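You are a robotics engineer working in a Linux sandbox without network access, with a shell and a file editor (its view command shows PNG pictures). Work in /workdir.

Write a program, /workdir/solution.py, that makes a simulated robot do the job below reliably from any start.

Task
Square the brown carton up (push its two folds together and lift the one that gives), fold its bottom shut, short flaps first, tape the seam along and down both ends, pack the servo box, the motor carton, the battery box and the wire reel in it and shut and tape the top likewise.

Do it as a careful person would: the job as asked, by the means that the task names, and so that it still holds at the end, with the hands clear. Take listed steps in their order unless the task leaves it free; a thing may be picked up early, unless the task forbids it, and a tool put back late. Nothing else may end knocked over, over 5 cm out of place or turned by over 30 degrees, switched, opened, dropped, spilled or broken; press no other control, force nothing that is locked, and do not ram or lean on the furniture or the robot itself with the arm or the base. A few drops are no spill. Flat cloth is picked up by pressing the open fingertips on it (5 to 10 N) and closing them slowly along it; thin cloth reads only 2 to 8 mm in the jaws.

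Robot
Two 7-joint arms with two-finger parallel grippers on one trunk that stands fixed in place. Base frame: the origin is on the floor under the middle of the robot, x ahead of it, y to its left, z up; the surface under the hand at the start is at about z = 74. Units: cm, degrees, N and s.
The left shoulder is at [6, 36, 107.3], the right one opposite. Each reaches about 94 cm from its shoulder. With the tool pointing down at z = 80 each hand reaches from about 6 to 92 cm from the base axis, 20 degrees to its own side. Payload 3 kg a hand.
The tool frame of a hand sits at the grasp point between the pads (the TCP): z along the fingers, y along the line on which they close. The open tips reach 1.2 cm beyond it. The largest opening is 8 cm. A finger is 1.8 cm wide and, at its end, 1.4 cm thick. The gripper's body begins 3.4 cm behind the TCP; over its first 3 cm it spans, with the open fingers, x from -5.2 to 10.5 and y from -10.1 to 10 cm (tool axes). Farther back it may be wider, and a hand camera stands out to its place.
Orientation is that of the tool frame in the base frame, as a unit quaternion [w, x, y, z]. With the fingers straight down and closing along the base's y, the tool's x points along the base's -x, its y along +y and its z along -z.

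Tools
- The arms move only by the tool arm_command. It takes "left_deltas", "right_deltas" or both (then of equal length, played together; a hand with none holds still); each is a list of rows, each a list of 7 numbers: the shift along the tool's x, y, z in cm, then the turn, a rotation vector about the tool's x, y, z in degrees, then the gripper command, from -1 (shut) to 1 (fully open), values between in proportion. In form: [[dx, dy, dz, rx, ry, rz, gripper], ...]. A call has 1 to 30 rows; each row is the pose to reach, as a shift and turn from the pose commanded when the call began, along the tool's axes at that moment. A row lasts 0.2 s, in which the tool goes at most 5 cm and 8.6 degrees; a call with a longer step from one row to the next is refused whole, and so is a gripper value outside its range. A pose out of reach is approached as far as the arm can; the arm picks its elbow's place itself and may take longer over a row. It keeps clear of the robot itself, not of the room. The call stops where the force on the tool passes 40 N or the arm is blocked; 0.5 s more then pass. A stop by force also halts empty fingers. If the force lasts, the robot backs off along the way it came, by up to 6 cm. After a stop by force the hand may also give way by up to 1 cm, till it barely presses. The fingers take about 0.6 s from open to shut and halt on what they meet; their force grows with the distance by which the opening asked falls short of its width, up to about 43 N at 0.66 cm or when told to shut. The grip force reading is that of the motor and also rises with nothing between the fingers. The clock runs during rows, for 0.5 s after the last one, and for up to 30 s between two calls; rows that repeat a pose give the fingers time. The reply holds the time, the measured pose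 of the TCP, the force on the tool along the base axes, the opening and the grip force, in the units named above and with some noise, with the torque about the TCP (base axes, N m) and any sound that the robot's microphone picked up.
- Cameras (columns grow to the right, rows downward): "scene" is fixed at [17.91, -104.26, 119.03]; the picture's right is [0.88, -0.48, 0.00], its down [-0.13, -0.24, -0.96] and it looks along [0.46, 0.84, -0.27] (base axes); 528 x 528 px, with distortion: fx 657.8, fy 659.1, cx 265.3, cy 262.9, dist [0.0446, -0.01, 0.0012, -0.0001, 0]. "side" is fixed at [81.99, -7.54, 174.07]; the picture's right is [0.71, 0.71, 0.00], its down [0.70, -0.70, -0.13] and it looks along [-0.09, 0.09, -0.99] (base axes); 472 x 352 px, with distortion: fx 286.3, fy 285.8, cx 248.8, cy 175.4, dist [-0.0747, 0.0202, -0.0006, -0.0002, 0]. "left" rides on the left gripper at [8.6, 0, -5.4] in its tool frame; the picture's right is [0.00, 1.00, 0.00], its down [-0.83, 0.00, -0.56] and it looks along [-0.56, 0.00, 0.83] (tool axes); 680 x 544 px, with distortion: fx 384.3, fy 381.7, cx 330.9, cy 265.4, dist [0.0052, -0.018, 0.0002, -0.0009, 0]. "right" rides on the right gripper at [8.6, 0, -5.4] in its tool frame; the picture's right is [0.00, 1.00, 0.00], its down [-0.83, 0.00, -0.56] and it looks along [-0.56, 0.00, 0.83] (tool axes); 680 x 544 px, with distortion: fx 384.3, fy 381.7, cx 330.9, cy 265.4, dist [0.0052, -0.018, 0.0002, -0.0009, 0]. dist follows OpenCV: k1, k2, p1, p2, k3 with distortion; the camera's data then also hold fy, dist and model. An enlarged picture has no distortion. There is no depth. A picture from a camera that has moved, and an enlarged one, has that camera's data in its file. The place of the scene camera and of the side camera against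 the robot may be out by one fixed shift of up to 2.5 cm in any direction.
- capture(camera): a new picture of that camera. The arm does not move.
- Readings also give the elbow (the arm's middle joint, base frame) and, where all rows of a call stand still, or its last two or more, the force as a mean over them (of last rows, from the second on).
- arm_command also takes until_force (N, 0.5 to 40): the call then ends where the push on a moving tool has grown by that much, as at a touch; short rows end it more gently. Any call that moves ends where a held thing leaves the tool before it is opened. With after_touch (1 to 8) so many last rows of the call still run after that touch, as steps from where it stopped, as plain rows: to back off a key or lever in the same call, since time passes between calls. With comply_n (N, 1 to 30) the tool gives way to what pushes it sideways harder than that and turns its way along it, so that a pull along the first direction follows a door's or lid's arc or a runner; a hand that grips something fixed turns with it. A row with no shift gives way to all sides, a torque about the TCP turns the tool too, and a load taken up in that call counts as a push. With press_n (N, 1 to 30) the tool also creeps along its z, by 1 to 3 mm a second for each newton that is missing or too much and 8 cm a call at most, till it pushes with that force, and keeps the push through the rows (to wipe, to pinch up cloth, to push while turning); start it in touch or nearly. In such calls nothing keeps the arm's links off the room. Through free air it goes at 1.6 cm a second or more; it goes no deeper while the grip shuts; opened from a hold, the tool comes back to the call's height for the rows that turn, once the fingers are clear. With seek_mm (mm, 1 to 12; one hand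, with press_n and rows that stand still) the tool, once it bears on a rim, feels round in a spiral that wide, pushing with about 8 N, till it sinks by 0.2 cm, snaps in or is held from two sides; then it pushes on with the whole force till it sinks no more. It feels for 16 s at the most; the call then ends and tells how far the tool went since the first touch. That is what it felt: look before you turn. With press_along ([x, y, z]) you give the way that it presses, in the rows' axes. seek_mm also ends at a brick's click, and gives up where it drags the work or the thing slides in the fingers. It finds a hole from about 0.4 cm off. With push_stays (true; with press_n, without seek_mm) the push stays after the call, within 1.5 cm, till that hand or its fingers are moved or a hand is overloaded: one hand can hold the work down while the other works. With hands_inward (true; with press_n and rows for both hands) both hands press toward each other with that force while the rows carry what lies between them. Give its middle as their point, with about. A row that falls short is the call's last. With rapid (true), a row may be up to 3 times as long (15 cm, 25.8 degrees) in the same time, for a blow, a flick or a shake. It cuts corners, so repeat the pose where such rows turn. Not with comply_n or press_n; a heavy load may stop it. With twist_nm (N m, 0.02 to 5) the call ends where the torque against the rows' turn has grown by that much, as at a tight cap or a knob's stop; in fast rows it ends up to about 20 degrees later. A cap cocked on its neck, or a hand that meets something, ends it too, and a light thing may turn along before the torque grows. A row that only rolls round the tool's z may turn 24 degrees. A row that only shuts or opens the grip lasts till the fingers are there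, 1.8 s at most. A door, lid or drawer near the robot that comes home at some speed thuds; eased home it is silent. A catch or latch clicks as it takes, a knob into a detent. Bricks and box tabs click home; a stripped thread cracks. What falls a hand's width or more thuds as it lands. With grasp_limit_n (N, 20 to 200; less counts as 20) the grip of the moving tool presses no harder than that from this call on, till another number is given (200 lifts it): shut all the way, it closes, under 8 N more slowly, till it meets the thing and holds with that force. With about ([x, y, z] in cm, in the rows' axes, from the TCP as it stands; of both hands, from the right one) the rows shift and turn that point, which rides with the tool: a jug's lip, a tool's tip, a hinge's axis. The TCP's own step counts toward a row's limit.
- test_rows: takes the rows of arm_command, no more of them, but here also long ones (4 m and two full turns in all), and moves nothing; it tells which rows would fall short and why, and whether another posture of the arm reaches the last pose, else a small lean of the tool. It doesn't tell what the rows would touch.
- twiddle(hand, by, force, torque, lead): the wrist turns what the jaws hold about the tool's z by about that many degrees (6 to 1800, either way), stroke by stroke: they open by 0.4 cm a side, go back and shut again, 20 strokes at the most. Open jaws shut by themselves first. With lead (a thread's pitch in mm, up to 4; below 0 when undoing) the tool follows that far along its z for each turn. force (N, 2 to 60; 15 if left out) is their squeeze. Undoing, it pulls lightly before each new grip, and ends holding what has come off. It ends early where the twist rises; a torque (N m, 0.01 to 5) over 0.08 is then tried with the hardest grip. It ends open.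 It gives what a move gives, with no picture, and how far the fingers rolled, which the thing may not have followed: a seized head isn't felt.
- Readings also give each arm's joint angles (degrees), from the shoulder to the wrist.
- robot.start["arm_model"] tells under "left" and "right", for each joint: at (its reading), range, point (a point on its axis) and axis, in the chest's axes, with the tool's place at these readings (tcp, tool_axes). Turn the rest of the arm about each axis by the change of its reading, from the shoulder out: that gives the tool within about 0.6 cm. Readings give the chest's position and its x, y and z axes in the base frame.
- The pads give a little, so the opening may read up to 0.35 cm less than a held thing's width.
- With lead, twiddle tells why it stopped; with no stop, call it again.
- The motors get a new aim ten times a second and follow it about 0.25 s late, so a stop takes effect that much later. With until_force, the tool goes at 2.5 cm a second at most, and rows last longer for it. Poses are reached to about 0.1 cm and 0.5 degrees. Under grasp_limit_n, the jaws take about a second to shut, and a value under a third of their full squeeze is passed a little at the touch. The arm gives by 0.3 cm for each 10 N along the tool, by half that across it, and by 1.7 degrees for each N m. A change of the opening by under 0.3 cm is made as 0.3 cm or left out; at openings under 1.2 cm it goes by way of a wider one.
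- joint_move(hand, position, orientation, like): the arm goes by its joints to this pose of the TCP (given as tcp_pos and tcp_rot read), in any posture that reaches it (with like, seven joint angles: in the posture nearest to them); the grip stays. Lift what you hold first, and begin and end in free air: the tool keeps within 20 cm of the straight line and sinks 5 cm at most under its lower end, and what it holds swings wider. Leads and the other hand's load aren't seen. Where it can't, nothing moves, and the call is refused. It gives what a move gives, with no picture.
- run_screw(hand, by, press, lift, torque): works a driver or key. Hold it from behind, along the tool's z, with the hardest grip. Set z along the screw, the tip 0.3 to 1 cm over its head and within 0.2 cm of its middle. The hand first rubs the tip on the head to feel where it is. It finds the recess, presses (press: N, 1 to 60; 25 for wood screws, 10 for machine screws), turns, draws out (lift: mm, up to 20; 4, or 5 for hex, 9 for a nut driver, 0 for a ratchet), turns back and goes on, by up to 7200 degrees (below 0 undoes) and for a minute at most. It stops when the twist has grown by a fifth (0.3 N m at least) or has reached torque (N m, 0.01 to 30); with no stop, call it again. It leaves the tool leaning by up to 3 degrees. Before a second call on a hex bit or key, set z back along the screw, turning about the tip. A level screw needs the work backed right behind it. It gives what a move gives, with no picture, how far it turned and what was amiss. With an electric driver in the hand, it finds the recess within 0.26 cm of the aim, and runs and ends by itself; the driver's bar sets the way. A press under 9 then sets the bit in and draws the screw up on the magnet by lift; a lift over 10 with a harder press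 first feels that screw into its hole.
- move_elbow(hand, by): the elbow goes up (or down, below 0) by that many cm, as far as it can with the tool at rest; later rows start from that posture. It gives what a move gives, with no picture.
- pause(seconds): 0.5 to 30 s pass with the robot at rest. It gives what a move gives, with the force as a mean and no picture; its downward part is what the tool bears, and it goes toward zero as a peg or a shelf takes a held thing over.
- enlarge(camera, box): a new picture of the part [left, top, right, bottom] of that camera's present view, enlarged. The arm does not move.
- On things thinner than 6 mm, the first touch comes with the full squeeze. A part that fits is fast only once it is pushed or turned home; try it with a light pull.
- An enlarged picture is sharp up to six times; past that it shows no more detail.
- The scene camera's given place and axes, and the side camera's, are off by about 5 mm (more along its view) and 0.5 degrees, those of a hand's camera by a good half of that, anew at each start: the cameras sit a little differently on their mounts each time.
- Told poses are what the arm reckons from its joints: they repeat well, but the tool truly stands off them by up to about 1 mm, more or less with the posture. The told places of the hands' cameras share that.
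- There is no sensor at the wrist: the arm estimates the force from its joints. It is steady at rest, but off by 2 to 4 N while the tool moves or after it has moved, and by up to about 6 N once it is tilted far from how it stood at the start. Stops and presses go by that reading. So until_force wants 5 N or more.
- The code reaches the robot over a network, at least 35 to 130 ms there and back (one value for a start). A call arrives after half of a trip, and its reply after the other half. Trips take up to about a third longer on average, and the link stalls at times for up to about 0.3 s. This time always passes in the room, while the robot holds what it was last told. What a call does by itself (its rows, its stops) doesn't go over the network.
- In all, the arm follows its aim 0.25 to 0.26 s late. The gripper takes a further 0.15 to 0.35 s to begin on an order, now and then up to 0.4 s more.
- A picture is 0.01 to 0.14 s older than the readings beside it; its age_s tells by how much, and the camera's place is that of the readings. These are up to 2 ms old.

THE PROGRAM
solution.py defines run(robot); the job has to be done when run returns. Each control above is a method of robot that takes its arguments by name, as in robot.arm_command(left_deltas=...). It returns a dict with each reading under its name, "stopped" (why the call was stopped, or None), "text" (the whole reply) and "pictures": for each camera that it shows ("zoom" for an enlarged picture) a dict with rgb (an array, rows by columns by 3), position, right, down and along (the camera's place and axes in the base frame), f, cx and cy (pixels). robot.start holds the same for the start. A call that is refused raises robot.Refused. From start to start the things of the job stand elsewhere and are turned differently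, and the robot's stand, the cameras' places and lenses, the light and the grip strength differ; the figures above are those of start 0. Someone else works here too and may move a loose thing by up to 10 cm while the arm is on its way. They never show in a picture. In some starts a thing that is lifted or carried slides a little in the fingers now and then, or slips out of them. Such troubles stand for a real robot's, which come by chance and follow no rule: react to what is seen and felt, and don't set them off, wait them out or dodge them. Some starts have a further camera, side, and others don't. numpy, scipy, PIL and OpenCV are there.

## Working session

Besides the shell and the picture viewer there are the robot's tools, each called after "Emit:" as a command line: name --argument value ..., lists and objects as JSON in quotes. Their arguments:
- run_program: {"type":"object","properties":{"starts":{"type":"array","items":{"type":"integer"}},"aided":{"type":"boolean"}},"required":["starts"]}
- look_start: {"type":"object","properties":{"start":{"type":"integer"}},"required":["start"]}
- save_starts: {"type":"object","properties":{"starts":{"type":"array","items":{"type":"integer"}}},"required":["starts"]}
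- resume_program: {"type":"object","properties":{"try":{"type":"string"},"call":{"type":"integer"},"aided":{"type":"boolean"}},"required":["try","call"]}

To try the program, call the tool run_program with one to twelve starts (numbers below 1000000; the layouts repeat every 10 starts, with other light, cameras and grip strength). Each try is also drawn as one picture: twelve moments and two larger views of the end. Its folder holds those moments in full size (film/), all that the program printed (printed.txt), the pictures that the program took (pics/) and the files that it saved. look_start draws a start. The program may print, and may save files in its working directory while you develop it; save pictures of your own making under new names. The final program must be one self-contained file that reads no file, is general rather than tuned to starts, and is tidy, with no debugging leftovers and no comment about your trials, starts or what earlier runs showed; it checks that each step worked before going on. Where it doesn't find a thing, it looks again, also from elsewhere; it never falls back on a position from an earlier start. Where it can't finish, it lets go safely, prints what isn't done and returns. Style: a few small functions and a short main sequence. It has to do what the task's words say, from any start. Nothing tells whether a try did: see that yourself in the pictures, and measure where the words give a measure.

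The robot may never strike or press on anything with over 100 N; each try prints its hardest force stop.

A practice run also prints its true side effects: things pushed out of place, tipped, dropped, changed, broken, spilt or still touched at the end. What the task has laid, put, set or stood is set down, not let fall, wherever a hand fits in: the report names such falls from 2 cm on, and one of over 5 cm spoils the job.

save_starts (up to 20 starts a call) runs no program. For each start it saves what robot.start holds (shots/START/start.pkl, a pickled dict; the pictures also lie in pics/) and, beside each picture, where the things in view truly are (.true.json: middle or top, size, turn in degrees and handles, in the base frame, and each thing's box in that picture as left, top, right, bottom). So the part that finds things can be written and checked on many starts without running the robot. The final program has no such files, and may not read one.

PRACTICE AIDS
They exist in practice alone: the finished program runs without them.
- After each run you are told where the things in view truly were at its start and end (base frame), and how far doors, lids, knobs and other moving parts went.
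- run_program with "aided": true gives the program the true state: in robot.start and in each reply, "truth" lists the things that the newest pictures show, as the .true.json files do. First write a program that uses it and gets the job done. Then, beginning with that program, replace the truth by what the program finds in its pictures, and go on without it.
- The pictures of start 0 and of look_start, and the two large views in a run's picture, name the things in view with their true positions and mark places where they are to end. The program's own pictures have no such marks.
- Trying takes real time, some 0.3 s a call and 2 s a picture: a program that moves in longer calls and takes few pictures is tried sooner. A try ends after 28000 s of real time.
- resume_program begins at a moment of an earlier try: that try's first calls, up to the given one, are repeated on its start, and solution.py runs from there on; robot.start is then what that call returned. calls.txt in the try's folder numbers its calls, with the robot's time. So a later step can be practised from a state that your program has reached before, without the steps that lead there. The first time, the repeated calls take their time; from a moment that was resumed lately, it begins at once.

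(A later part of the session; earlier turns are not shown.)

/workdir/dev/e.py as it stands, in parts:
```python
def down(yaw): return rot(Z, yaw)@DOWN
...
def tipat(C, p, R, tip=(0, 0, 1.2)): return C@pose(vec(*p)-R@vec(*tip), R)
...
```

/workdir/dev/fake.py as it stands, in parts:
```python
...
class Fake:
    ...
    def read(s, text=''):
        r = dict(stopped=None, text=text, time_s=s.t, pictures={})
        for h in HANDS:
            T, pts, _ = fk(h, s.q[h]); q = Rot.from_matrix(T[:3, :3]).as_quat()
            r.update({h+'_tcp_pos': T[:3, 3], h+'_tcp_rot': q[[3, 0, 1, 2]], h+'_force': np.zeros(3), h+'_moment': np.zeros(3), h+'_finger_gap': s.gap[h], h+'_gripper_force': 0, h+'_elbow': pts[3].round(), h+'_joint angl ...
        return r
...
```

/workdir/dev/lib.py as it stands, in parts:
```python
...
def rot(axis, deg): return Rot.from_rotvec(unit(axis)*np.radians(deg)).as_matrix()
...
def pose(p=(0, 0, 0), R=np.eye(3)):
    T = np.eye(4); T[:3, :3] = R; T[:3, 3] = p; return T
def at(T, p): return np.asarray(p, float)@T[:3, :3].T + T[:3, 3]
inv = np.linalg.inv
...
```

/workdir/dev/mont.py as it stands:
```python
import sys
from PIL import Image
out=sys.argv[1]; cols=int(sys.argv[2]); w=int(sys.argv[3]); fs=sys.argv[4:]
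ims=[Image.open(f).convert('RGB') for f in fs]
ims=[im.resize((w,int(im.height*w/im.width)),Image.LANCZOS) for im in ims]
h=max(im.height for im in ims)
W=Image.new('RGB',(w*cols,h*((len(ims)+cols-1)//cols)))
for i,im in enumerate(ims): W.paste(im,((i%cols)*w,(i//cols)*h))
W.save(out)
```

Emit:
resume_program --try "028_start7" --call 92 --aided true

```text
start 7: the program ran to its end; ended at 333 s after 73 calls; force stops 0; side effects: none; picture: runs/031_start7/film.png
truly, at the start (base frame, cm): brown carton middle [71.0, 0.5, 74.2], turned -90.0 degrees; servo box middle [66.9, 36.7, 76.1], turned 76.0 degrees; brown carton inside top [66.5, 0.5, 81.8], turned -90.0 degrees; motor carton middle [69.9, 45.0, 75.9], turned 158.0 degrees; battery box middle [77.1, 33.4, 76.0], turned 67.0 degrees; wire reel middle [80.1, 41.9, 76.0], turned 72.0 degrees; brown carton back bottom flap middle [62.1, -14.5, 75.1], turned to 0.0 degrees (shut 90.0, open 0.0); brown carton front bottom flap middle [62.1, 0.5, 74.2], turned to 0.0 degrees (shut 90.0, open 0.0); brown carton left bottom flap middle [62.5, 4.0, 74.8], turned to 0.0 degrees (shut 90.0, open 0.0); brown carton right bottom flap middle [62.5, -18.0, 74.4], turned to -0.0 degrees (shut 90.0, open 0.0); brown carton back wall middle [71.0, -14.5, 75.1], turned to 178.0 degrees (shut 90.0, open 0.0); brown carton left wall middle [71.0, 4.0, 74.8], turned to 2.0 degrees (shut 90.0, open 0.0); brown carton right wall middle [71.0, -18.1, 74.4], turned to 2.0 degrees (shut 90.0, open 0.0); spares tray middle [73.5, 39.2, 74.6], turned 72.0 degrees; brown carton back top flap middle [79.9, -14.5, 75.1], turned to 0.0 degrees (shut 90.0, open 0.0); brown carton front top flap middle [79.9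, 0.5, 74.2], turned to 0.0 degrees (shut 90.0, open 0.0)
truly, at the end (base frame, cm): brown carton middle [68.3, -1.2, 79.2], turned -18.0 degrees; servo box middle [67.6, -4.4, 76.1], turned 72.0 degrees; brown carton inside top [65.9, -8.5, 74.8], turned -18.0 degrees; motor carton middle [67.0, -5.6, 79.3], turned 72.0 degrees; battery box middle [65.1, -11.5, 75.9], turned -108.0 degrees; wire reel middle [64.4, -12.9, 80.1], turned 159.0 degrees; brown carton back top flap middle [62.6, -19.0, 86.1], turned to -61.3 degrees (shut 90.0, open 0.0); brown carton front top flap middle [69.3, 2.0, 86.2], turned to -60.8 degrees (shut 90.0, open 0.0); brown carton left top flap middle [55.4, -5.1, 87.7], turned to 1.2 degrees (shut 90.0, open 0.0); brown carton back wall middle [63.7, -15.8, 79.2], turned to 90.7 degrees (shut 90.0, open 0.0); brown carton left wall middle [55.3, -5.0, 79.2], turned to 89.3 degrees (shut 90.0, open 0.0); brown carton right top flap middle [76.6, -12.0, 87.7], turned to -0.0 degrees (shut 90.0, open 0.0); spares tray middle [73.5, 39.2, 74.6], turned 72.0 degrees; brown carton front bottom flap middle [67.1, -4.8, 74.2], turned to 90.2 degrees (shut 90.0, open 0.0); brown carton left bottom flap middle [59.0, -6.2, 74.6], turned to 89.9 degrees (shut 90.0, open 0.0); red tape gun middle [72.0, -39.1, 76.9], turned 0.0 degrees
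truly, parts that move: brown carton back bottom flap turns from 90 (shut) to 0 (open) degrees: 0 at the start, -2.2 to 90.3 on the way, 90 at the end; brown carton front bottom flap turns from 90 (shut) to 0 (open) degrees: 0 at the start, 0 to 90.3 on the way, 90.2 at the end; brown carton left bottom flap turns from 90 (shut) to 0 (open) degrees: 0 at the start, 0 to 143.7 on the way, 89.9 at the end; brown carton right bottom flap turns from 90 (shut) to 0 (open) degrees: -0 at the start, -0 to 150.8 on the way, 89.9 at the end; brown carton back wall turns from 90 (shut) to 0 (open) degrees: 178 at the start, 45 to 178 on the way, 90.7 at the end; brown carton left wall turns from 90 (shut) to 0 (open) degrees: 2 at the start, 2 to 135 on the way, 89.3 at the end; brown carton right wall turns from 90 (shut) to 0 (open) degrees: 2 at the start, 2 to 135 on the way, 89.3 at the end; brown carton back top flap turns from 90 (shut) to 0 (open) degrees: 0 at the start, -105.9 to 1.2 on the way, -61.3 at the end
the left forearm leant on something, up to 15 N
    bbf=90 btf=-62 bw=91 fbf=90 ftf=-61 lbf=90 ltf=1 lw=89 rbf=90 rtf=0 rw=89 body [68.2, -1.2, 79.3] yaw -18.0 tilt 90 [30.71, 15.51, 113.3] [8.09, -35.1, 139.89]
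#126  L[66.7 -6.7 78.4] F[-2 -1 1] g7.0 off 0.5,1 the left forearm leant on something, up to 16 N
#127  L[66 -8.2 95.5] F[-1 -1 1] g7.0 the left forearm leant on something, up to 15 N
#129  L[59.9 20 102] F[-1 -1 0] g7.0
#130  L[77.1 33.5 82] F[-1 -1 1] g7.5
#131  L[77.2 33.4 77] F[-1 0 1] g7.5
#132  L[77.1 33.4 77] F[-1 0 0] g3.6
#133  L[77.1 33.4 89] F[0 -1 -2] g3.6
#134  L[65.6 -9.5 85] F[0 0 -2] g3.6
    bbf=90 btf=-62 bw=91 fbf=90 ftf=-61 lbf=90 ltf=1 lw=89 rbf=90 rtf=0 rw=89 body [68.2, -1.2, 79.2] yaw -18.0 tilt 90 [30.5, 20.0, 121.81] [8.09, -35.1, 139.89]
#136  L[65.3 -10.5 78.1] F[-2 1 4] g3.6 off 0.3,0
    bbf=90 btf=-62 bw=91 fbf=90 ftf=-61 lbf=90 ltf=1 lw=89 rbf=90 rtf=0 rw=89 body [68.2, -1.2, 79.2] yaw -18.0 tilt 90 [31.81, 18.8, 117.61] [8.09, -35.1, 139.89]
#138  L[65.3 -10.5 78.1] F[-1 0 0] g7.0 off 0.4,0
#139  L[65.8 -8.8 95.3] F[-1 0 -2] g7.0
#141  L[60 20 102] F[0 -2 2] g7.0
#142  L[69.9 45 81.9] F[-1 -1 1] g7.5
#143  L[69.9 45 76.8] F[-1 -1 1] g7.5
#144  L[69.9 45 76.8] F[-1 -1 1] g3.9
#145  L[69.8 45 88.8] F[0 0 -1] g3.9
#146  L[66.2 -7.5 88.2] F[0 -1 0] g3.9
    bbf=90 btf=-62 bw=91 fbf=90 ftf=-61 lbf=90 ltf=1 lw=89 rbf=90 rtf=0 rw=89 body [68.2, -1.2, 79.2] yaw -18.0 tilt 90 [29.98, 16.49, 117.91] [8.09, -35.1, 139.89]
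#148  L[66.6 -6.6 81.3] F[-2 0 8] g3.9 off 0.4,0
    bbf=90 btf=-62 bw=91 fbf=90 ftf=-61 lbf=90 ltf=1 lw=89 rbf=90 rtf=0 rw=89 body [68.3, -1.2, 79.2] yaw -18.0 tilt 90 [31.02, 16.5, 115.09] [8.09, -35.1, 139.89]
#150  L[66.6 -6.6 81.3] F[-1 0 1] g7.0 off 0.4,1
#151  L[66 -8.2 98.4] F[0 0 0] g7.0
#153  L[59.9 20 102] F[0 -1 1] g7.0
#154  L[80.2 41.9 81.9] F[0 0 0] g7.5
#155  L[80.1 41.9 77.1] F[0 -2 1] g7.5
#156  L[80.1 41.9 77] F[0 -1 0] g4.9
#157  L[80.1 41.9 89] F[0 0 -2] g4.9
#158  L[65.6 -9.5 88.4] F[-1 0 -2] g4.9
    bbf=90 btf=-61 bw=91 fbf=90 ftf=-61 lbf=90 ltf=1 lw=89 rbf=90 rtf=0 rw=89 body [68.3, -1.2, 79.2] yaw -18.0 tilt 90 [30.2, 21.11, 123.4] [8.09, -35.1, 139.89]
#160  L[65.3 -10.8 82] F[-1 -4 14] g4.9 off 1.0,0
    bbf=90 btf=-61 bw=91 fbf=90 ftf=-61 lbf=90 ltf=1 lw=89 rbf=90 rtf=0 rw=89 body [68.3, -1.2, 79.2] yaw -18.0 tilt 90 [31.4, 19.68, 119.8] [8.09, -35.1, 139.89]
#162  L[65.3 -10.8 82] F[-1 0 0] g7.0 off 1.1,0
#163  L[65.8 -8.8 98.7] F[-1 0 -2] g7.0
#165  L[60 20.1 102] F[0 0 1] g7.0
```

```bash
cd /workdir && sed -n 1,45p runs/031_start7/printed.txt | cut -c1-200; r=runs/031_start7; python3 dev/mont.py tmp/m.png 4 440 $r/f2.png $r/f4.png $r/s1.png $r/p0b.png $r/p0c.png $r/p1c.png $r/p2c.png $r/p3c.png
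```

```text
    bbf=90 btf=1 bw=91 fbf=90 ftf=1 lbf=90 ltf=0 lw=89 rbf=90 rtf=0 rw=89 body [68.3, -1.1, 86.6] yaw 162.0 tilt 90 [36.2, 35.3, 119.73] [26.4, -35.3, 132.82]
#93  L[69.1 1.5 86.2] F[1 1 -3] g8.0 R[62.5 -18.2 86.1] F[3 2 5] g8.0
#94  L[68.8 0.4 86.2] F[3 12 -2] g8.0 off 0.8,0 R[63 -17 86.2] F[-1 -9 6] g8.0 off 0.6,0
    bbf=90 btf=1 bw=91 fbf=90 ftf=1 lbf=90 ltf=0 lw=89 rbf=90 rtf=0 rw=89 body [68.4, -1.0, 86.6] yaw 162.0 tilt 90 [37.7, 36.31, 115.09] [29.9, -36.49, 129.5]
#96  L[68.8 0.4 92.5] F[2 11 -5] g8.0 off 0.7,0 R[62.9 -17.1 92.5] F[0 -8 2] g8.0 off 0.6,0
#97  L[68.1 0.5 92.9] F[3 12 -3] g8.0 off 0.8,0 R[62.3 -16.7 92.9] F[-2 -8 2] g8.0 off 0.6,0
    bbf=90 btf=1 bw=91 fbf=90 ftf=1 lbf=90 ltf=0 lw=89 rbf=90 rtf=0 rw=89 body [68.3, -1.0, 92.8] yaw -7.0 tilt 90 [36.91, 36.31, 117.8] [27.8, -38.21, 131.5]
#99  L[68.7 0.4 93.9] F[3 12 -3] g8.0 off 0.7,0 R[63 -17.1 93.9] F[1 -7 4] g8.0 off 0.6,0
    bbf=90 btf=1 bw=91 fbf=90 ftf=1 lbf=90 ltf=0 lw=89 rbf=90 rtf=0 rw=89 body [68.2, -1.0, 92.9] yaw -18.0 tilt 90 [35.48, 33.61, 121.18] [25.41, -37.62, 133.5]
#101  L[68.7 0.4 81.9] F[4 12 -3] g8.0 off 0.7,0 R[63 -17.1 81.8] F[-2 -8 3] g8.0 off 0.7,0
#102  L[68.7 0.4 80.3] F[3 10 -2] g8.0 off 0.7,0 R[63 -17.1 80.2] F[-1 -8 5] g8.0 off 0.6,0
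    bbf=90 btf=1 bw=91 fbf=90 ftf=1 lbf=90 ltf=0 lw=89 rbf=90 rtf=0 rw=89 body [68.2, -1.0, 79.3] yaw -18.0 tilt 90 [38.08, 32.51, 112.1] [33.1, -38.79, 125.29]
#104  L[69.4 2.5 80.5] F[-3 2 -3] g8.0 R[62.1 -19.2 80.4] F[3 2 6] g8.0
#105  L[71.9 10.1 100.1] F[0 0 -2] g8.0 R[59.6 -26.8 100.1] F[1 0 0] g8.0
#106  L[54 28 108] F[0 -2 0] g8.0 R[54 -28.1 108] F[0 0 0] g8.0
    bbf=90 btf=1 bw=91 fbf=90 ftf=1 lbf=90 ltf=0 lw=89 rbf=90 rtf=0 rw=89 body [68.1, -1.1, 79.2] yaw -18.0 tilt 90 [8.1, 35.5, 139.88] [8.1, -35.0, 139.91]
[[0.31 -0.95 0 65.75]
 [0.95 0.31 0 -8.4]
 [0 0 1 74]
 [0 0 0 1]]
#109  L[67.5 -3 90.7] F[0 1 1] g5.0 R[64 -13.8 90.7] F[2 0 2] g5.0
    bbf=90 btf=1 bw=91 fbf=90 ftf=1 lbf=90 ltf=0 lw=89 rbf=90 rtf=0 rw=89 body [68.1, -1.1, 79.2] yaw -18.0 tilt 90 [30.91, 25.38, 125.61] [24.9, -31.58, 133.59]
#111  L[69.9 4 84.6] F[-2 -3 7] g5.0 off 0.5,0 R[61.6 -20.9 84.5] F[1 3 7] g5.0 off 0.4,1
    bbf=90 btf=-105 bw=91 fbf=90 ftf=-105 lbf=90 ltf=0 lw=89 rbf=90 rtf=0 rw=89 body [68.2, -1.1, 79.2] yaw -18.0 tilt 90 [31.5, 23.8, 123.71] [26.39, -30.99, 132.31]
#114  L[69 1.4 99.6] F[0 0 0] g5.0 R[62.5 -18.3 99.6] F[1 -1 1] g5.0
    bbf=90 btf=-62 bw=91 fbf=90 ftf=-61 lbf=90 ltf=0 lw=89 rbf=90 rtf=0 rw=89 body [68.2, -1.2, 79.2] yaw -18.0 tilt 90 [28.51, 26.4, 128.91] [19.69, -32.8, 136.79]
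#116  L[54 28 108] F[0 0 0] g5.0 R[54 -28 108] F[0 0 1] g5.0
[[0.31 -0.95 0 65.9]
 [0.95 0.31 0 -8.5]
 [0 0 1 74]
 [0 0 0 1]]
#118  L[66.9 36.7 82.2] F[0 -1 1] g7.5
#119  L[66.9 36.7 77.2] F[0 0 1] g7.5
#120  L[66.9 36.7 77.2] F[0 0 1] g4.4
#121  L[66.9 36.7 89.1] F[-1 -2 -1] g4.4
#122  L[66.2 -7.5 85.3] F[-2 -3 2] g4.4
    bbf=90 btf=-62 bw=91 fbf=90 ftf=-61 lbf=90 ltf=0 lw=89 rbf=90 rtf=0 rw=89 body [68.2, -1.2, 79.2] yaw -18.0 tilt 90 [29.78, 15.69, 116.81] [8.09, -35.1, 139.89]
#124  L[66.7 -6.6 78.5] F[-2 -1 1] g4.4 off 0.6,1 the left forearm leant on something, up to 15 N
    bbf=90 btf=-62 bw=91 fbf=90 ftf=-61 lbf=90 ltf=1 lw=89 rbf=90 rtf=0 rw=89 body [68.2, -1.2, 79.3] yaw -18.0 tilt 90 [30.71, 15.51, 113.3] [8.09, -35.1, 139.89]
#126  L[66.7 -6.7 78.4] F[-2 -1 1] g7.0 off 0.5,1 the left forearm leant on something, up to 16 N
#127  L[66 -8.2 95.5] F[-1 -1 1] g7.0 the left forearm leant on something, up to 15 N
#129  L[59.9 20 102] F[-1 -1 0] g7.0
#130  L[77.1 33.5 82] F[-1 -1 1] g7.5
#131  L[77.2 33.4 77] F[-1 0 1] g7.5
#132  L[77.1 33.4 77] F[-1 0 0] g3.6
```

View /workdir/tmp/m.png

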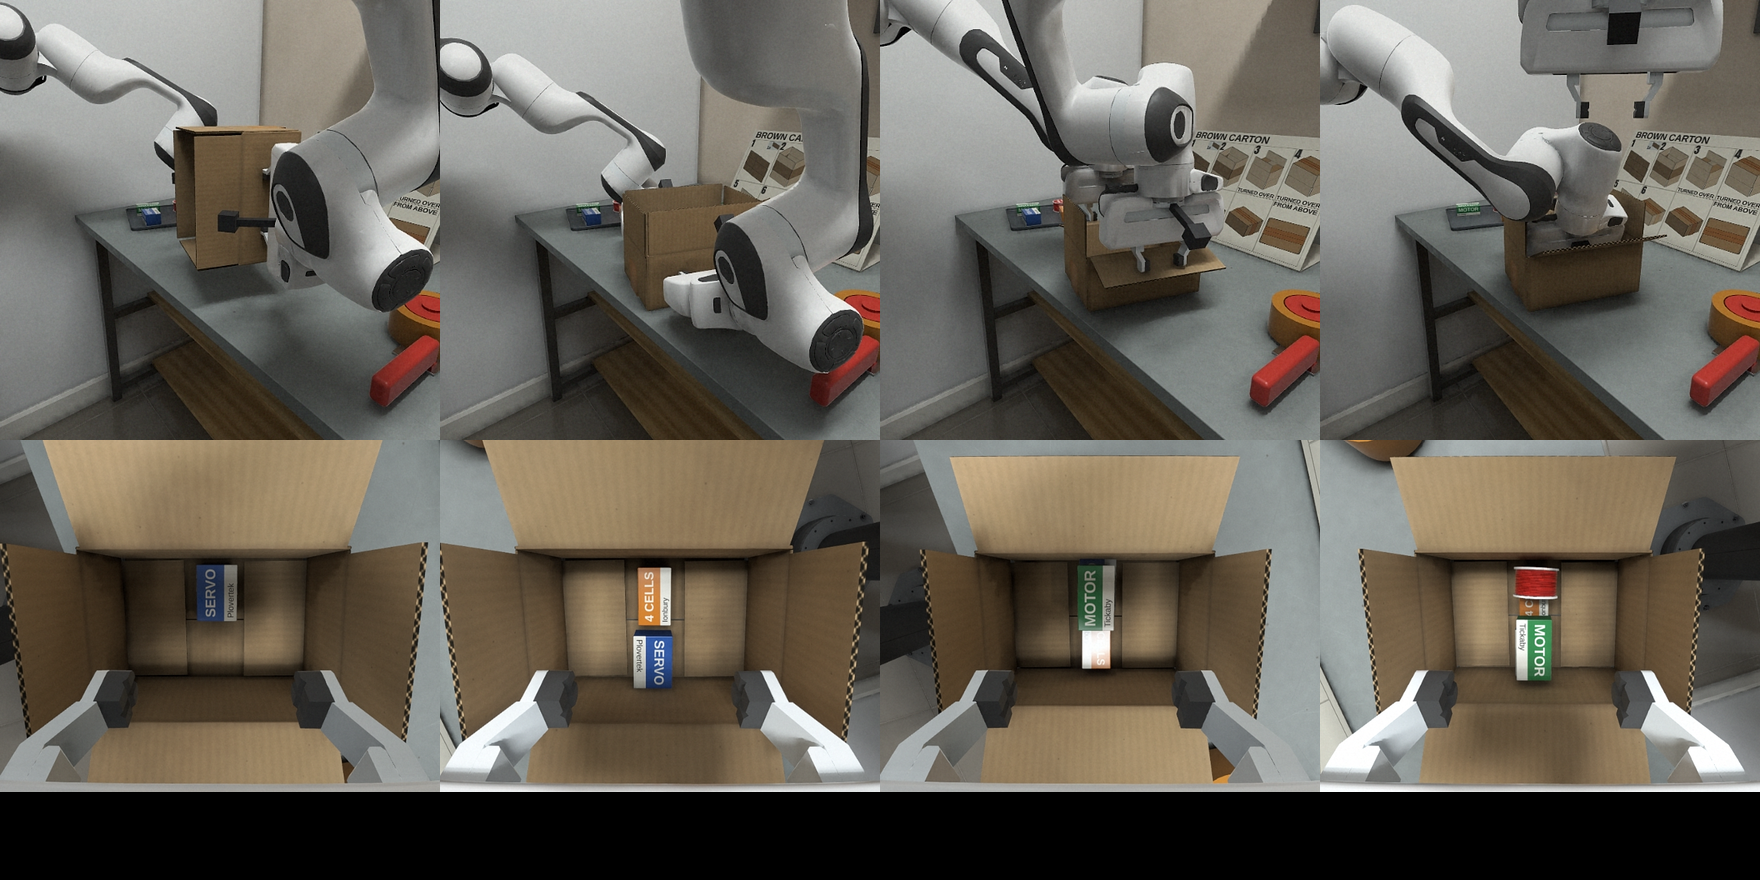

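```bash
cd /workdir && python3 - <<'E'
import json,glob,pickle
for s in (7,0,3):
  for f in glob.glob(f'shots/{s}/pics/*.true.json')[:1]:
    d=json.load(open(f))
    for t in (d if isinstance(d,list) else d['things']):
        if t['name'] in('wire reel','servo box','spares tray'): print(s,t)
L=pickle.load(open('runs/031_start7/log.pkl','rb'))
for i in (122,124,136,148,160): print(i,L[i][2]['left_joint angles'])
for t in L[164][2]['truth']+L[161][2]['truth']:
    if 'reel' in t['name']: print(t)
E
cat dev/kin.py; python3 - <<'E'
from PIL import Image
a=Image.open('/workdir/runs/031_start7/p3c.png').crop((240,150,440,400)).resize((600,750),Image.LANCZOS)
b=Image.open('/workdir/shots/7/pics/000_left.png'); print(b.size)
W=Image.new('RGB',(1300,750)); W.paste(a,(0,0)); W.paste(b,(610,0)); W.save('/workdir/tmp/m.png')
E
ls shots/7/pics
```

```text
7 {'name': 'servo box', 'centre': [66.9, 36.7, 76.1], 'size': [6.2, 4.4, 3.4], 'yaw': 76.0, 'tilt': 0, 'foot_top_z': [74.4, 77.8], 'box': [208, 222, 232, 246]}
7 {'name': 'wire reel', 'centre': [80.1, 41.9, 76.0], 'size': [5.0, 5.0, 3.2], 'yaw': 72.0, 'tilt': 0, 'foot_top_z': [74.4, 77.6], 'box': [170, 215, 188, 231]}
7 {'name': 'spares tray', 'centre': [73.5, 39.2, 74.6], 'size': [20.0, 24.0, 1.2], 'yaw': 72.0, 'tilt': 0, 'foot_top_z': [74.0, 75.2], 'box': [158, 185, 244, 276]}
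0 {'name': 'servo box', 'centre': [78.6, 14.7, 76.1], 'size': [6.2, 4.4, 3.4], 'yaw': -175.0, 'tilt': 0, 'foot_top_z': [74.4, 77.8], 'box': [273, 148, 296, 170]}
0 {'name': 'wire reel', 'centre': [69.4, 25.4, 76.0], 'size': [5.0, 5.0, 3.2], 'yaw': -179.0, 'tilt': 0, 'foot_top_z': [74.4, 77.6], 'box': [279, 112, 295, 128]}
0 {'name': 'spares tray', 'centre': [74.1, 20.1, 74.6], 'size': [20.0, 24.0, 1.2], 'yaw': -179.0, 'tilt': 0, 'foot_top_z': [74.0, 75.2], 'box': [243, 99, 328, 183]}
3 {'name': 'servo box', 'centre': [74.5, 27.1, 76.1], 'size': [6.2, 4.4, 3.4], 'yaw': -174.0, 'tilt': 0, 'foot_top_z': [74.4, 77.8], 'box': [186, 187, 211, 210]}
3 {'name': 'wire reel', 'centre': [65.1, 37.6, 76.0], 'size': [5.0, 5.0, 3.2], 'yaw': -178.0, 'tilt': 0, 'foot_top_z': [74.4, 77.6], 'box': [184, 235, 202, 251]}
3 {'name': 'spares tray', 'centre': [69.9, 32.4, 74.6], 'size': [20.0, 24.0, 1.2], 'yaw': -178.0, 'tilt': 0, 'foot_top_z': [74.0, 75.2], 'box': [149, 174, 243, 268]}
122 [39.6, 58.4, 3.3, 59.7, -27.6, 74.6, -56.2]
124 [39.0, 64.7, 2.7, 58.4, -28.3, 69.3, -54.7]
136 [33.5, 57.0, 1.2, 76.2, 34.8, 44.6, 81.2]
148 [36.0, 61.7, 7.7, 60.0, -32.2, 72.0, -54.0]
160 [31.6, 52.9, 3.7, 78.1, 31.3, 46.0, 83.8]
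{'name': 'wire reel', 'centre': [64.4, -12.9, 80.1], 'size': [5.0, 5.0, 3.2], 'yaw': 159.0, 'tilt': 90, 'foot_top_z': [76.5, 83.6]}
{'name': 'wire reel', 'centre': [65.3, -10.9, 81.5], 'size': [5.0, 5.0, 3.2], 'yaw': -155.0, 'tilt': 21, 'foot_top_z': [78.8, 84.3]}
import numpy as np, pickle
from scipy.spatial.transform import Rotation as Rot
M = pickle.load(open('/workdir/shots/0/start.pkl', 'rb'))['arm_model']
CH = np.array([0, 0, 107.3])
def fk(h, q):
    m = M[h]; R = np.eye(3); p = np.zeros(3); pts = []; ax = []
    for a, c, d in zip(np.array(m['axis']), np.array(m['point']), np.radians(np.array(q)-m['at'])):
        a = a/np.linalg.norm(a); pts.append(R@c+p+CH); ax.append(R@a)
        K = np.array([[0, -a[2], a[1]], [a[2], 0, -a[0]], [-a[1], a[0], 0]])
        r = np.eye(3)+np.sin(d)*K+(1-np.cos(d))*K@K
        p = R@(c-r@c)+p; R = R@r
    T = np.eye(4); T[:3, :3] = R@Rot.from_matrix(np.array(m['tool_axes']).T).as_matrix(); T[:3, 3] = R@m['tcp']+p+CH
    return T, np.array(pts), np.array(ax)
def jac(T, pts, ax): return np.vstack([np.cross(ax, T[:3, 3]-pts).T/100, ax.T])
def err(T, G): return np.r_[(G[:3, 3]-T[:3, 3])/100, Rot.from_matrix(G[:3, :3]@T[:3, :3].T).as_rotvec()]
LIM = np.array(M['right']['range'], float)
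def ik(h, G, q, n=60, null=None):
    q = np.array(q, float)
    for i in range(n):
        T, pts, ax = fk(h, q); J = jac(T, pts, ax); e = err(T, G)
        if np.abs(e).max() < 1e-4 and (null is None or i > n-10): break
        s = np.abs(e).max(); e = e*min(1, .08/max(s, 1e-9))
        dq = J.T@np.linalg.solve(J@J.T+1e-4*np.eye(6), e)
        if null is not None and i < n-10:
            N = np.linalg.svd(J)[2][-1]; dq = dq+N*np.clip(N@np.radians(null(q)), -.05, .05)
        q = np.clip(q+np.degrees(dq), LIM[:, 0], LIM[:, 1])
    T, pts, ax = fk(h, q); e = err(T, G)
    return q, np.linalg.norm(e[:3])*100+np.degrees(np.linalg.norm(e[3:]))/5, pts
def family(h, G, tries=60, seed=0):
    rs = np.random.RandomState(seed); out = []
    for _ in range(tries):
        q0 = np.array([0, 30, 0, 90, 0, 70, -45])+rs.randn(7)*[40, 25, 50, 20, 60, 30, 90]
        q, e, pts = ik(h, G, np.clip(q0, LIM[:, 0], LIM[:, 1]), 120)
        if e < .2: out.append((q, pts))
    return out
def margin(q): return min((q-LIM[:, 0]).min(), (LIM[:, 1]-q).min())
(680, 544)
000_left.json
000_left.png
000_left.true.json
000_right.json
000_right.png
000_right.true.json
000_scene.json
000_scene.png
000_scene.true.json
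000_side.json
000_side.png
000_side.true.json
```

View /workdir/tmp/m.png

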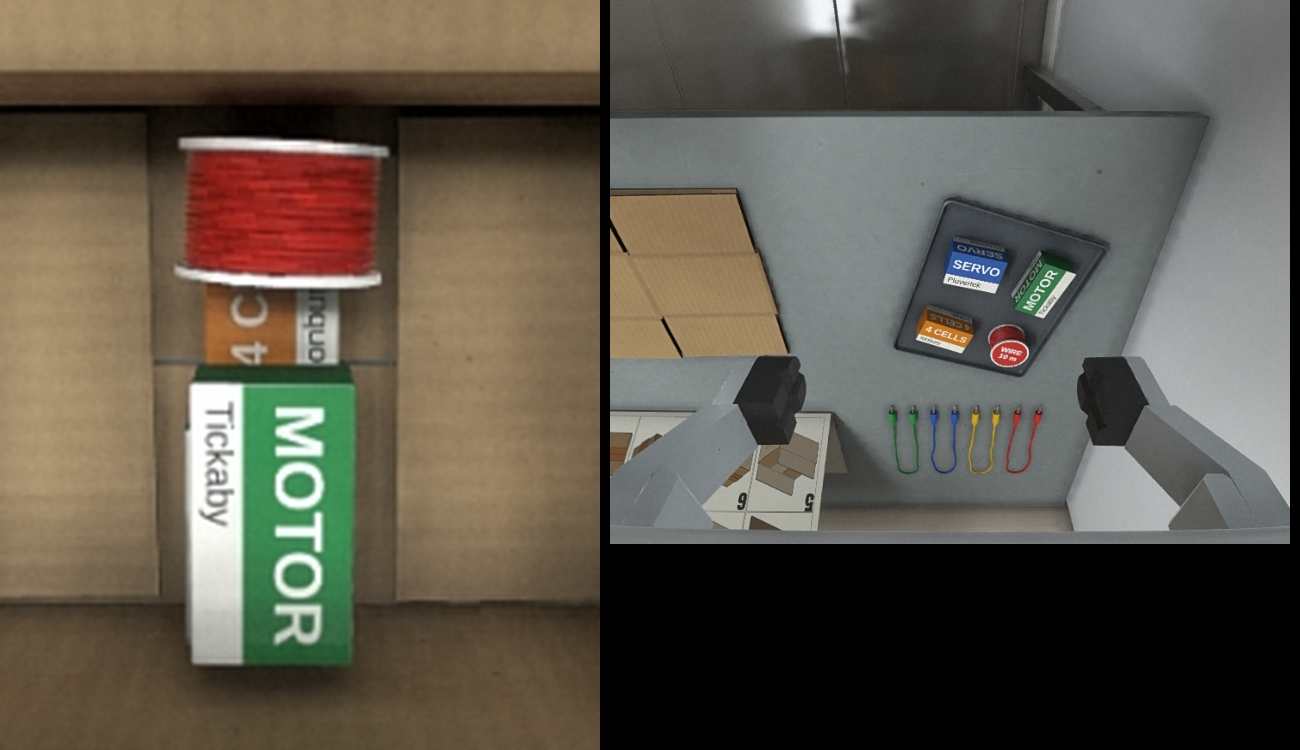

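```bash
cd /workdir && cat > tmp/a.py <<'E'
exec(open('dev/fake.py').read()); exec(open('dev/e.py').read())
K=pose((65.9,-8.5,74),rot(Z,72))
def clear(q,K):
    T,pts,ax=fk('left',q); c=pts[5]; a6=ax[5]; a5=ax[4]
    return at(inv(K),c), K[:3,:3].T@a6, K[:3,:3].T@a5
def dist(q,K,sg):
    c,a6,a5=clear(q,K); a6=a6*sg
    if a5[2]>0: a5=-a5
    E=np.array([(11.18,n,17.5) for n in np.linspace(-7.5,7.5,31)])
    best=99
    for y in np.linspace(0,9,10):
      for t in np.linspace(0,14,8):
        if t>0 and y<7: continue
        p=c+a6*y-a5*t; best=min(best,np.linalg.norm(E-p,axis=1).min())
    return best
for q in ([39.6,58.4,3.3,59.7,-27.6,74.6,-56.2],[39.0,64.7,2.7,58.4,-28.3,69.3,-54.7],[36.0,61.7,7.7,60.0,-32.2,72.0,-54.0],[33.5,57.0,1.2,76.2,34.8,44.6,81.2]):
    print(*clear(q,K), dist(q,K,1), dist(q,K,-1))
for K in (K,pose((64.3,-8,74),rot(Z,70)),pose((64.3,-4,74),rot(Z,70)),pose((64.3,-8,74),rot(Z,80)),pose((64.3,-8,74),rot(Z,60))):
  print(K[:2,3],np.degrees(np.arctan2(K[1,0],K[0,0])))
  for tilt,n,z in ((26,2.1,3.95),(22,2.1,3.95),(18,1.5,4.2),(18,1.5,5),(26,2.1,5)):
    Q=tipat(K,(n,0,z),down(180)@rot(Y,tilt),(0,0,0)); out=[]
    for j3 in (-15,3,20,35):
        q,e,pts=kin.ik('left',Q,[39-j3*.5,64.7,j3,58.4,-28.3-j3*.8,69.3,-54.7],100)
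        out.append(f'J3={q[2]:.0f} J4={q[3]:.0f} d={dist(q,K,1):.1f}/{dist(q,K,-1):.1f}')
    print(tilt,n,z,out)
E
python3 tmp/a.py; python3 - <<'E'
import json,glob
for s in range(10):
    T={}
    for f in glob.glob(f'/workdir/shots/{s}/pics/*.true.json'):
        d=json.load(open(f)); T.update({t['name']:t for t in (d if isinstance(d,list) else d['things'])})
    print(s,*[f"{n.split()[0][:5]}({T[n]['centre'][0]:.0f},{T[n]['centre'][1]:.0f},{T[n]['yaw']:.0f})" for n in ('brown carton','red tape gun','spares tray','servo box','motor carton','battery box','wire reel') if n in T], 'side' if glob.glob(f'/workdir/shots/{s}/pics/*side.png') else '')
E
```

```text
[-3.57 7.38 32.08] [0.74 -0.56 0.36] [0.37 0.8 0.47] 19.582420667449792 20.74034002567702
[-2.44 7.15 25.33] [0.73 -0.58 0.36] [0.34 0.77 0.55] 13.103121495569924 15.709740210475301
[-2.15 7.04 28.16] [0.73 -0.59 0.35] [0.37 0.77 0.52] 15.394042725567488 17.06495386271141
[5.66 8.68 23.33] [0.89 0.15 -0.43] [0.21 0.7 0.68] 3.655551531060737 8.11522944492094
[65.9 -8.5] 72.0
26 2.1 3.95 ['J3=-11 J4=59 d=12.6/15.8', 'J3=4 J4=58 d=12.6/15.4', 'J3=19 J4=57 d=12.6/15.1', 'J3=31 J4=56 d=12.6/14.9']
22 2.1 3.95 ['J3=-10 J4=62 d=11.6/14.8', 'J3=6 J4=62 d=11.6/14.3', 'J3=20 J4=61 d=11.6/14.0', 'J3=33 J4=60 d=11.6/13.8']
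18 1.5 4.2 ['J3=-8 J4=64 d=11.1/14.4', 'J3=8 J4=64 d=11.1/13.9', 'J3=22 J4=63 d=11.1/13.5', 'J3=34 J4=62 d=11.1/13.3']
18 1.5 5 ['J3=-8 J4=65 d=11.8/14.8', 'J3=8 J4=64 d=11.8/14.3', 'J3=22 J4=63 d=11.8/14.0', 'J3=35 J4=62 d=11.8/13.8']
26 2.1 5 ['J3=-11 J4=60 d=13.5/16.3', 'J3=4 J4=59 d=13.5/15.9', 'J3=19 J4=58 d=13.5/15.6', 'J3=31 J4=57 d=13.5/15.5']
[64.3 -8] 70.0
26 2.1 3.95 ['J3=-11 J4=68 d=12.6/15.8', 'J3=4 J4=67 d=12.6/15.3', 'J3=19 J4=66 d=12.6/15.0', 'J3=32 J4=65 d=12.6/14.8']
22 2.1 3.95 ['J3=-10 J4=70 d=11.6/14.8', 'J3=6 J4=70 d=11.6/14.3', 'J3=21 J4=68 d=11.6/13.9', 'J3=33 J4=68 d=11.6/13.7']
18 1.5 4.2 ['J3=-8 J4=72 d=11.1/14.4', 'J3=8 J4=71 d=11.1/13.8', 'J3=22 J4=70 d=11.1/13.5', 'J3=35 J4=69 d=11.1/13.2']
18 1.5 5 ['J3=-8 J4=72 d=11.8/14.9', 'J3=8 J4=72 d=11.8/14.3', 'J3=23 J4=71 d=11.8/14.0', 'J3=35 J4=70 d=11.8/13.7']
26 2.1 5 ['J3=-11 J4=68 d=13.5/16.3', 'J3=4 J4=68 d=13.5/15.9', 'J3=19 J4=66 d=13.5/15.6', 'J3=32 J4=66 d=13.5/15.4']
[64.3 -4] 70.0
26 2.1 3.95 ['J3=-12 J4=78 d=12.6/15.8', 'J3=4 J4=77 d=12.6/15.3', 'J3=19 J4=76 d=12.6/14.9', 'J3=32 J4=75 d=12.6/14.7']
22 2.1 3.95 ['J3=-10 J4=80 d=11.6/14.8', 'J3=5 J4=79 d=11.6/14.3', 'J3=20 J4=78 d=11.6/13.9', 'J3=33 J4=77 d=11.6/13.6']
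18 1.5 4.2 ['J3=-8 J4=81 d=11.1/14.5', 'J3=7 J4=81 d=11.1/13.9', 'J3=22 J4=79 d=11.1/13.4', 'J3=35 J4=78 d=11.1/13.2']
18 1.5 5 ['J3=-9 J4=82 d=11.9/15.0', 'J3=7 J4=81 d=11.8/14.4', 'J3=23 J4=80 d=11.8/13.9', 'J3=35 J4=79 d=11.8/13.7']
26 2.1 5 ['J3=-12 J4=79 d=13.5/16.3', 'J3=4 J4=78 d=13.5/15.8', 'J3=19 J4=77 d=13.5/15.5', 'J3=32 J4=76 d=13.5/15.3']
[64.3 -8] 80.0
26 2.1 3.95 ['J3=-11 J4=62 d=12.6/15.3', 'J3=4 J4=62 d=12.6/14.9', 'J3=19 J4=61 d=12.6/14.6', 'J3=31 J4=60 d=12.6/14.5']
22 2.1 3.95 ['J3=-10 J4=66 d=11.6/14.2', 'J3=6 J4=66 d=11.6/13.8', 'J3=20 J4=65 d=11.6/13.5', 'J3=33 J4=64 d=11.6/13.3']
18 1.5 4.2 ['J3=-8 J4=69 d=11.1/13.8', 'J3=7 J4=68 d=11.1/13.3', 'J3=22 J4=67 d=11.1/13.0', 'J3=35 J4=66 d=11.1/12.8']
18 1.5 5 ['J3=-8 J4=69 d=11.8/14.3', 'J3=7 J4=68 d=11.8/13.8', 'J3=22 J4=67 d=11.8/13.5', 'J3=35 J4=67 d=11.8/13.3']
26 2.1 5 ['J3=-12 J4=63 d=13.5/15.8', 'J3=4 J4=62 d=13.5/15.5', 'J3=19 J4=61 d=13.5/15.2', 'J3=32 J4=60 d=13.5/15.1']
[64.3 -8] 59.99999999999999
26 2.1 3.95 ['J3=-11 J4=73 d=12.7/16.4', 'J3=5 J4=72 d=12.6/15.8', 'J3=19 J4=70 d=12.6/15.4', 'J3=32 J4=70 d=12.6/15.2']
22 2.1 3.95 ['J3=-9 J4=74 d=11.7/15.4', 'J3=6 J4=73 d=11.6/14.8', 'J3=21 J4=72 d=11.6/14.4', 'J3=33 J4=71 d=11.6/14.1']
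18 1.5 4.2 ['J3=-7 J4=75 d=11.2/15.1', 'J3=8 J4=74 d=11.1/14.5', 'J3=23 J4=73 d=11.1/14.0', 'J3=35 J4=72 d=11.1/13.7']
18 1.5 5 ['J3=-7 J4=75 d=11.9/15.6', 'J3=9 J4=75 d=11.9/14.9', 'J3=23 J4=73 d=11.8/14.5', 'J3=36 J4=72 d=11.8/14.2']
26 2.1 5 ['J3=-11 J4=73 d=13.6/16.8', 'J3=5 J4=72 d=13.5/16.3', 'J3=19 J4=71 d=13.5/16.0', 'J3=32 J4=70 d=13.5/15.8']
0 brown(76,-5,-91) red(77,-41,-14) spare(74,20,-179) servo(79,15,-175) motor(70,15,-93) batte(78,25,176) wire(69,25,-179) side
1 brown(71,4,-91) red(71,-36,4) servo(79,34,-99) motor(76,25,-17) batte(68,36,-108) wire(66,28,-103) side
2 brown(74,1,-103) red(75,-38,7) servo(72,25,99) motor(72,34,-179) batte(83,26,90) wire(82,35,95) side
3 brown(67,2,-81) spare(70,32,-178) servo(74,27,-174) motor(66,27,-92) batte(74,38,177) wire(65,38,-178) side
4 brown(68,5,-69) spare(75,34,172) servo(78,28,176) motor(70,30,-102) batte(80,39,167) wire(71,40,172) side
5 brown(74,2,-104) spare(71,42,124) servo(69,35,128) motor(64,43,-150) batte(78,41,119) wire(73,49,124) side
6 brown(73,0,-110) servo(76,37,-9) motor(84,34,73) batte(74,26,-18) wire(82,24,-13) side
7 brown(71,0,-90) spare(74,39,72) servo(67,37,76) motor(70,45,158) batte(77,33,67) wire(80,42,72) side
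8 brown(73,-1,-100) red(78,-37,-11) servo(84,20,-179) motor(75,21,-97) batte(84,31,172) wire(75,31,177) side
9 brown(69,-10,-73) spare(74,29,-178) servo(79,24,-174) motor(70,24,-92) batte(78,35,177) wire(70,35,-178) side
```

```bash
cd /workdir && sed -i 's/E=np.array(\[(11.18,n,17.5)/E=np.array([(n,11.18,17.5)/' tmp/a.py && python3 tmp/a.py | head -22; ls shots/*/pics/*side.png | wc -l
```

```text
[-3.57 7.38 32.08] [0.74 -0.56 0.36] [0.37 0.8 0.47] 15.065172286907872 11.695275856985806
[-2.44 7.15 25.33] [0.73 -0.58 0.36] [0.34 0.77 0.55] 8.804652017962022 4.98098252164838
[-2.15 7.04 28.16] [0.73 -0.59 0.35] [0.37 0.77 0.52] 11.43635309834186 7.678416920498063
[5.66 8.68 23.33] [0.89 0.15 -0.43] [0.21 0.7 0.68] 4.839164916095632 6.345410181495499
[65.9 -8.5] 72.0
26 2.1 3.95 ['J3=-11 J4=59 d=7.9/4.3', 'J3=4 J4=58 d=8.4/4.5', 'J3=19 J4=57 d=8.8/4.7', 'J3=31 J4=56 d=9.0/5.0']
22 2.1 3.95 ['J3=-10 J4=62 d=8.1/4.6', 'J3=6 J4=62 d=8.5/4.9', 'J3=20 J4=61 d=8.9/5.3', 'J3=33 J4=60 d=9.2/5.6']
18 1.5 4.2 ['J3=-8 J4=64 d=8.4/5.4', 'J3=8 J4=64 d=8.8/5.7', 'J3=22 J4=63 d=9.2/6.1', 'J3=34 J4=62 d=9.5/6.3']
18 1.5 5 ['J3=-8 J4=65 d=9.1/6.1', 'J3=8 J4=64 d=9.5/6.5', 'J3=22 J4=63 d=9.9/6.9', 'J3=35 J4=62 d=10.2/7.1']
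26 2.1 5 ['J3=-11 J4=60 d=8.8/5.3', 'J3=4 J4=59 d=9.3/5.5', 'J3=19 J4=58 d=9.7/5.7', 'J3=31 J4=57 d=9.9/6.0']
[64.3 -8] 70.0
26 2.1 3.95 ['J3=-11 J4=68 d=7.9/4.3', 'J3=4 J4=67 d=8.4/4.6', 'J3=19 J4=66 d=8.9/4.9', 'J3=32 J4=65 d=9.2/5.2']
22 2.1 3.95 ['J3=-10 J4=70 d=8.0/4.6', 'J3=6 J4=70 d=8.6/5.0', 'J3=21 J4=68 d=9.0/5.4', 'J3=33 J4=68 d=9.3/5.7']
18 1.5 4.2 ['J3=-8 J4=72 d=8.4/5.4', 'J3=8 J4=71 d=8.8/5.7', 'J3=22 J4=70 d=9.3/6.1', 'J3=35 J4=69 d=9.6/6.4']
18 1.5 5 ['J3=-8 J4=72 d=9.1/6.1', 'J3=8 J4=72 d=9.6/6.5', 'J3=23 J4=71 d=9.9/6.9', 'J3=35 J4=70 d=10.2/7.2']
26 2.1 5 ['J3=-11 J4=68 d=8.8/5.3', 'J3=4 J4=68 d=9.3/5.5', 'J3=19 J4=66 d=9.8/5.9', 'J3=32 J4=66 d=10.1/6.2']
[64.3 -4] 70.0
26 2.1 3.95 ['J3=-12 J4=78 d=7.8/4.3', 'J3=4 J4=77 d=8.5/4.6', 'J3=19 J4=76 d=9.0/4.9', 'J3=32 J4=75 d=9.3/5.3']
22 2.1 3.95 ['J3=-10 J4=80 d=8.0/4.6', 'J3=5 J4=79 d=8.6/5.0', 'J3=20 J4=78 d=9.1/5.5', 'J3=33 J4=77 d=9.4/5.8']
18 1.5 4.2 ['J3=-8 J4=81 d=8.3/5.3', 'J3=7 J4=81 d=8.8/5.7', 'J3=22 J4=79 d=9.3/6.2', 'J3=35 J4=78 d=9.6/6.4']
18 1.5 5 ['J3=-9 J4=82 d=9.0/6.1', 'J3=7 J4=81 d=9.5/6.5', 'J3=23 J4=80 d=10.0/6.9', 'J3=35 J4=79 d=10.3/7.2']
26 2.1 5 ['J3=-12 J4=79 d=8.8/5.3', 'J3=4 J4=78 d=9.4/5.5', 'J3=19 J4=77 d=9.9/5.9', 'J3=32 J4=76 d=10.2/6.3']
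20
```

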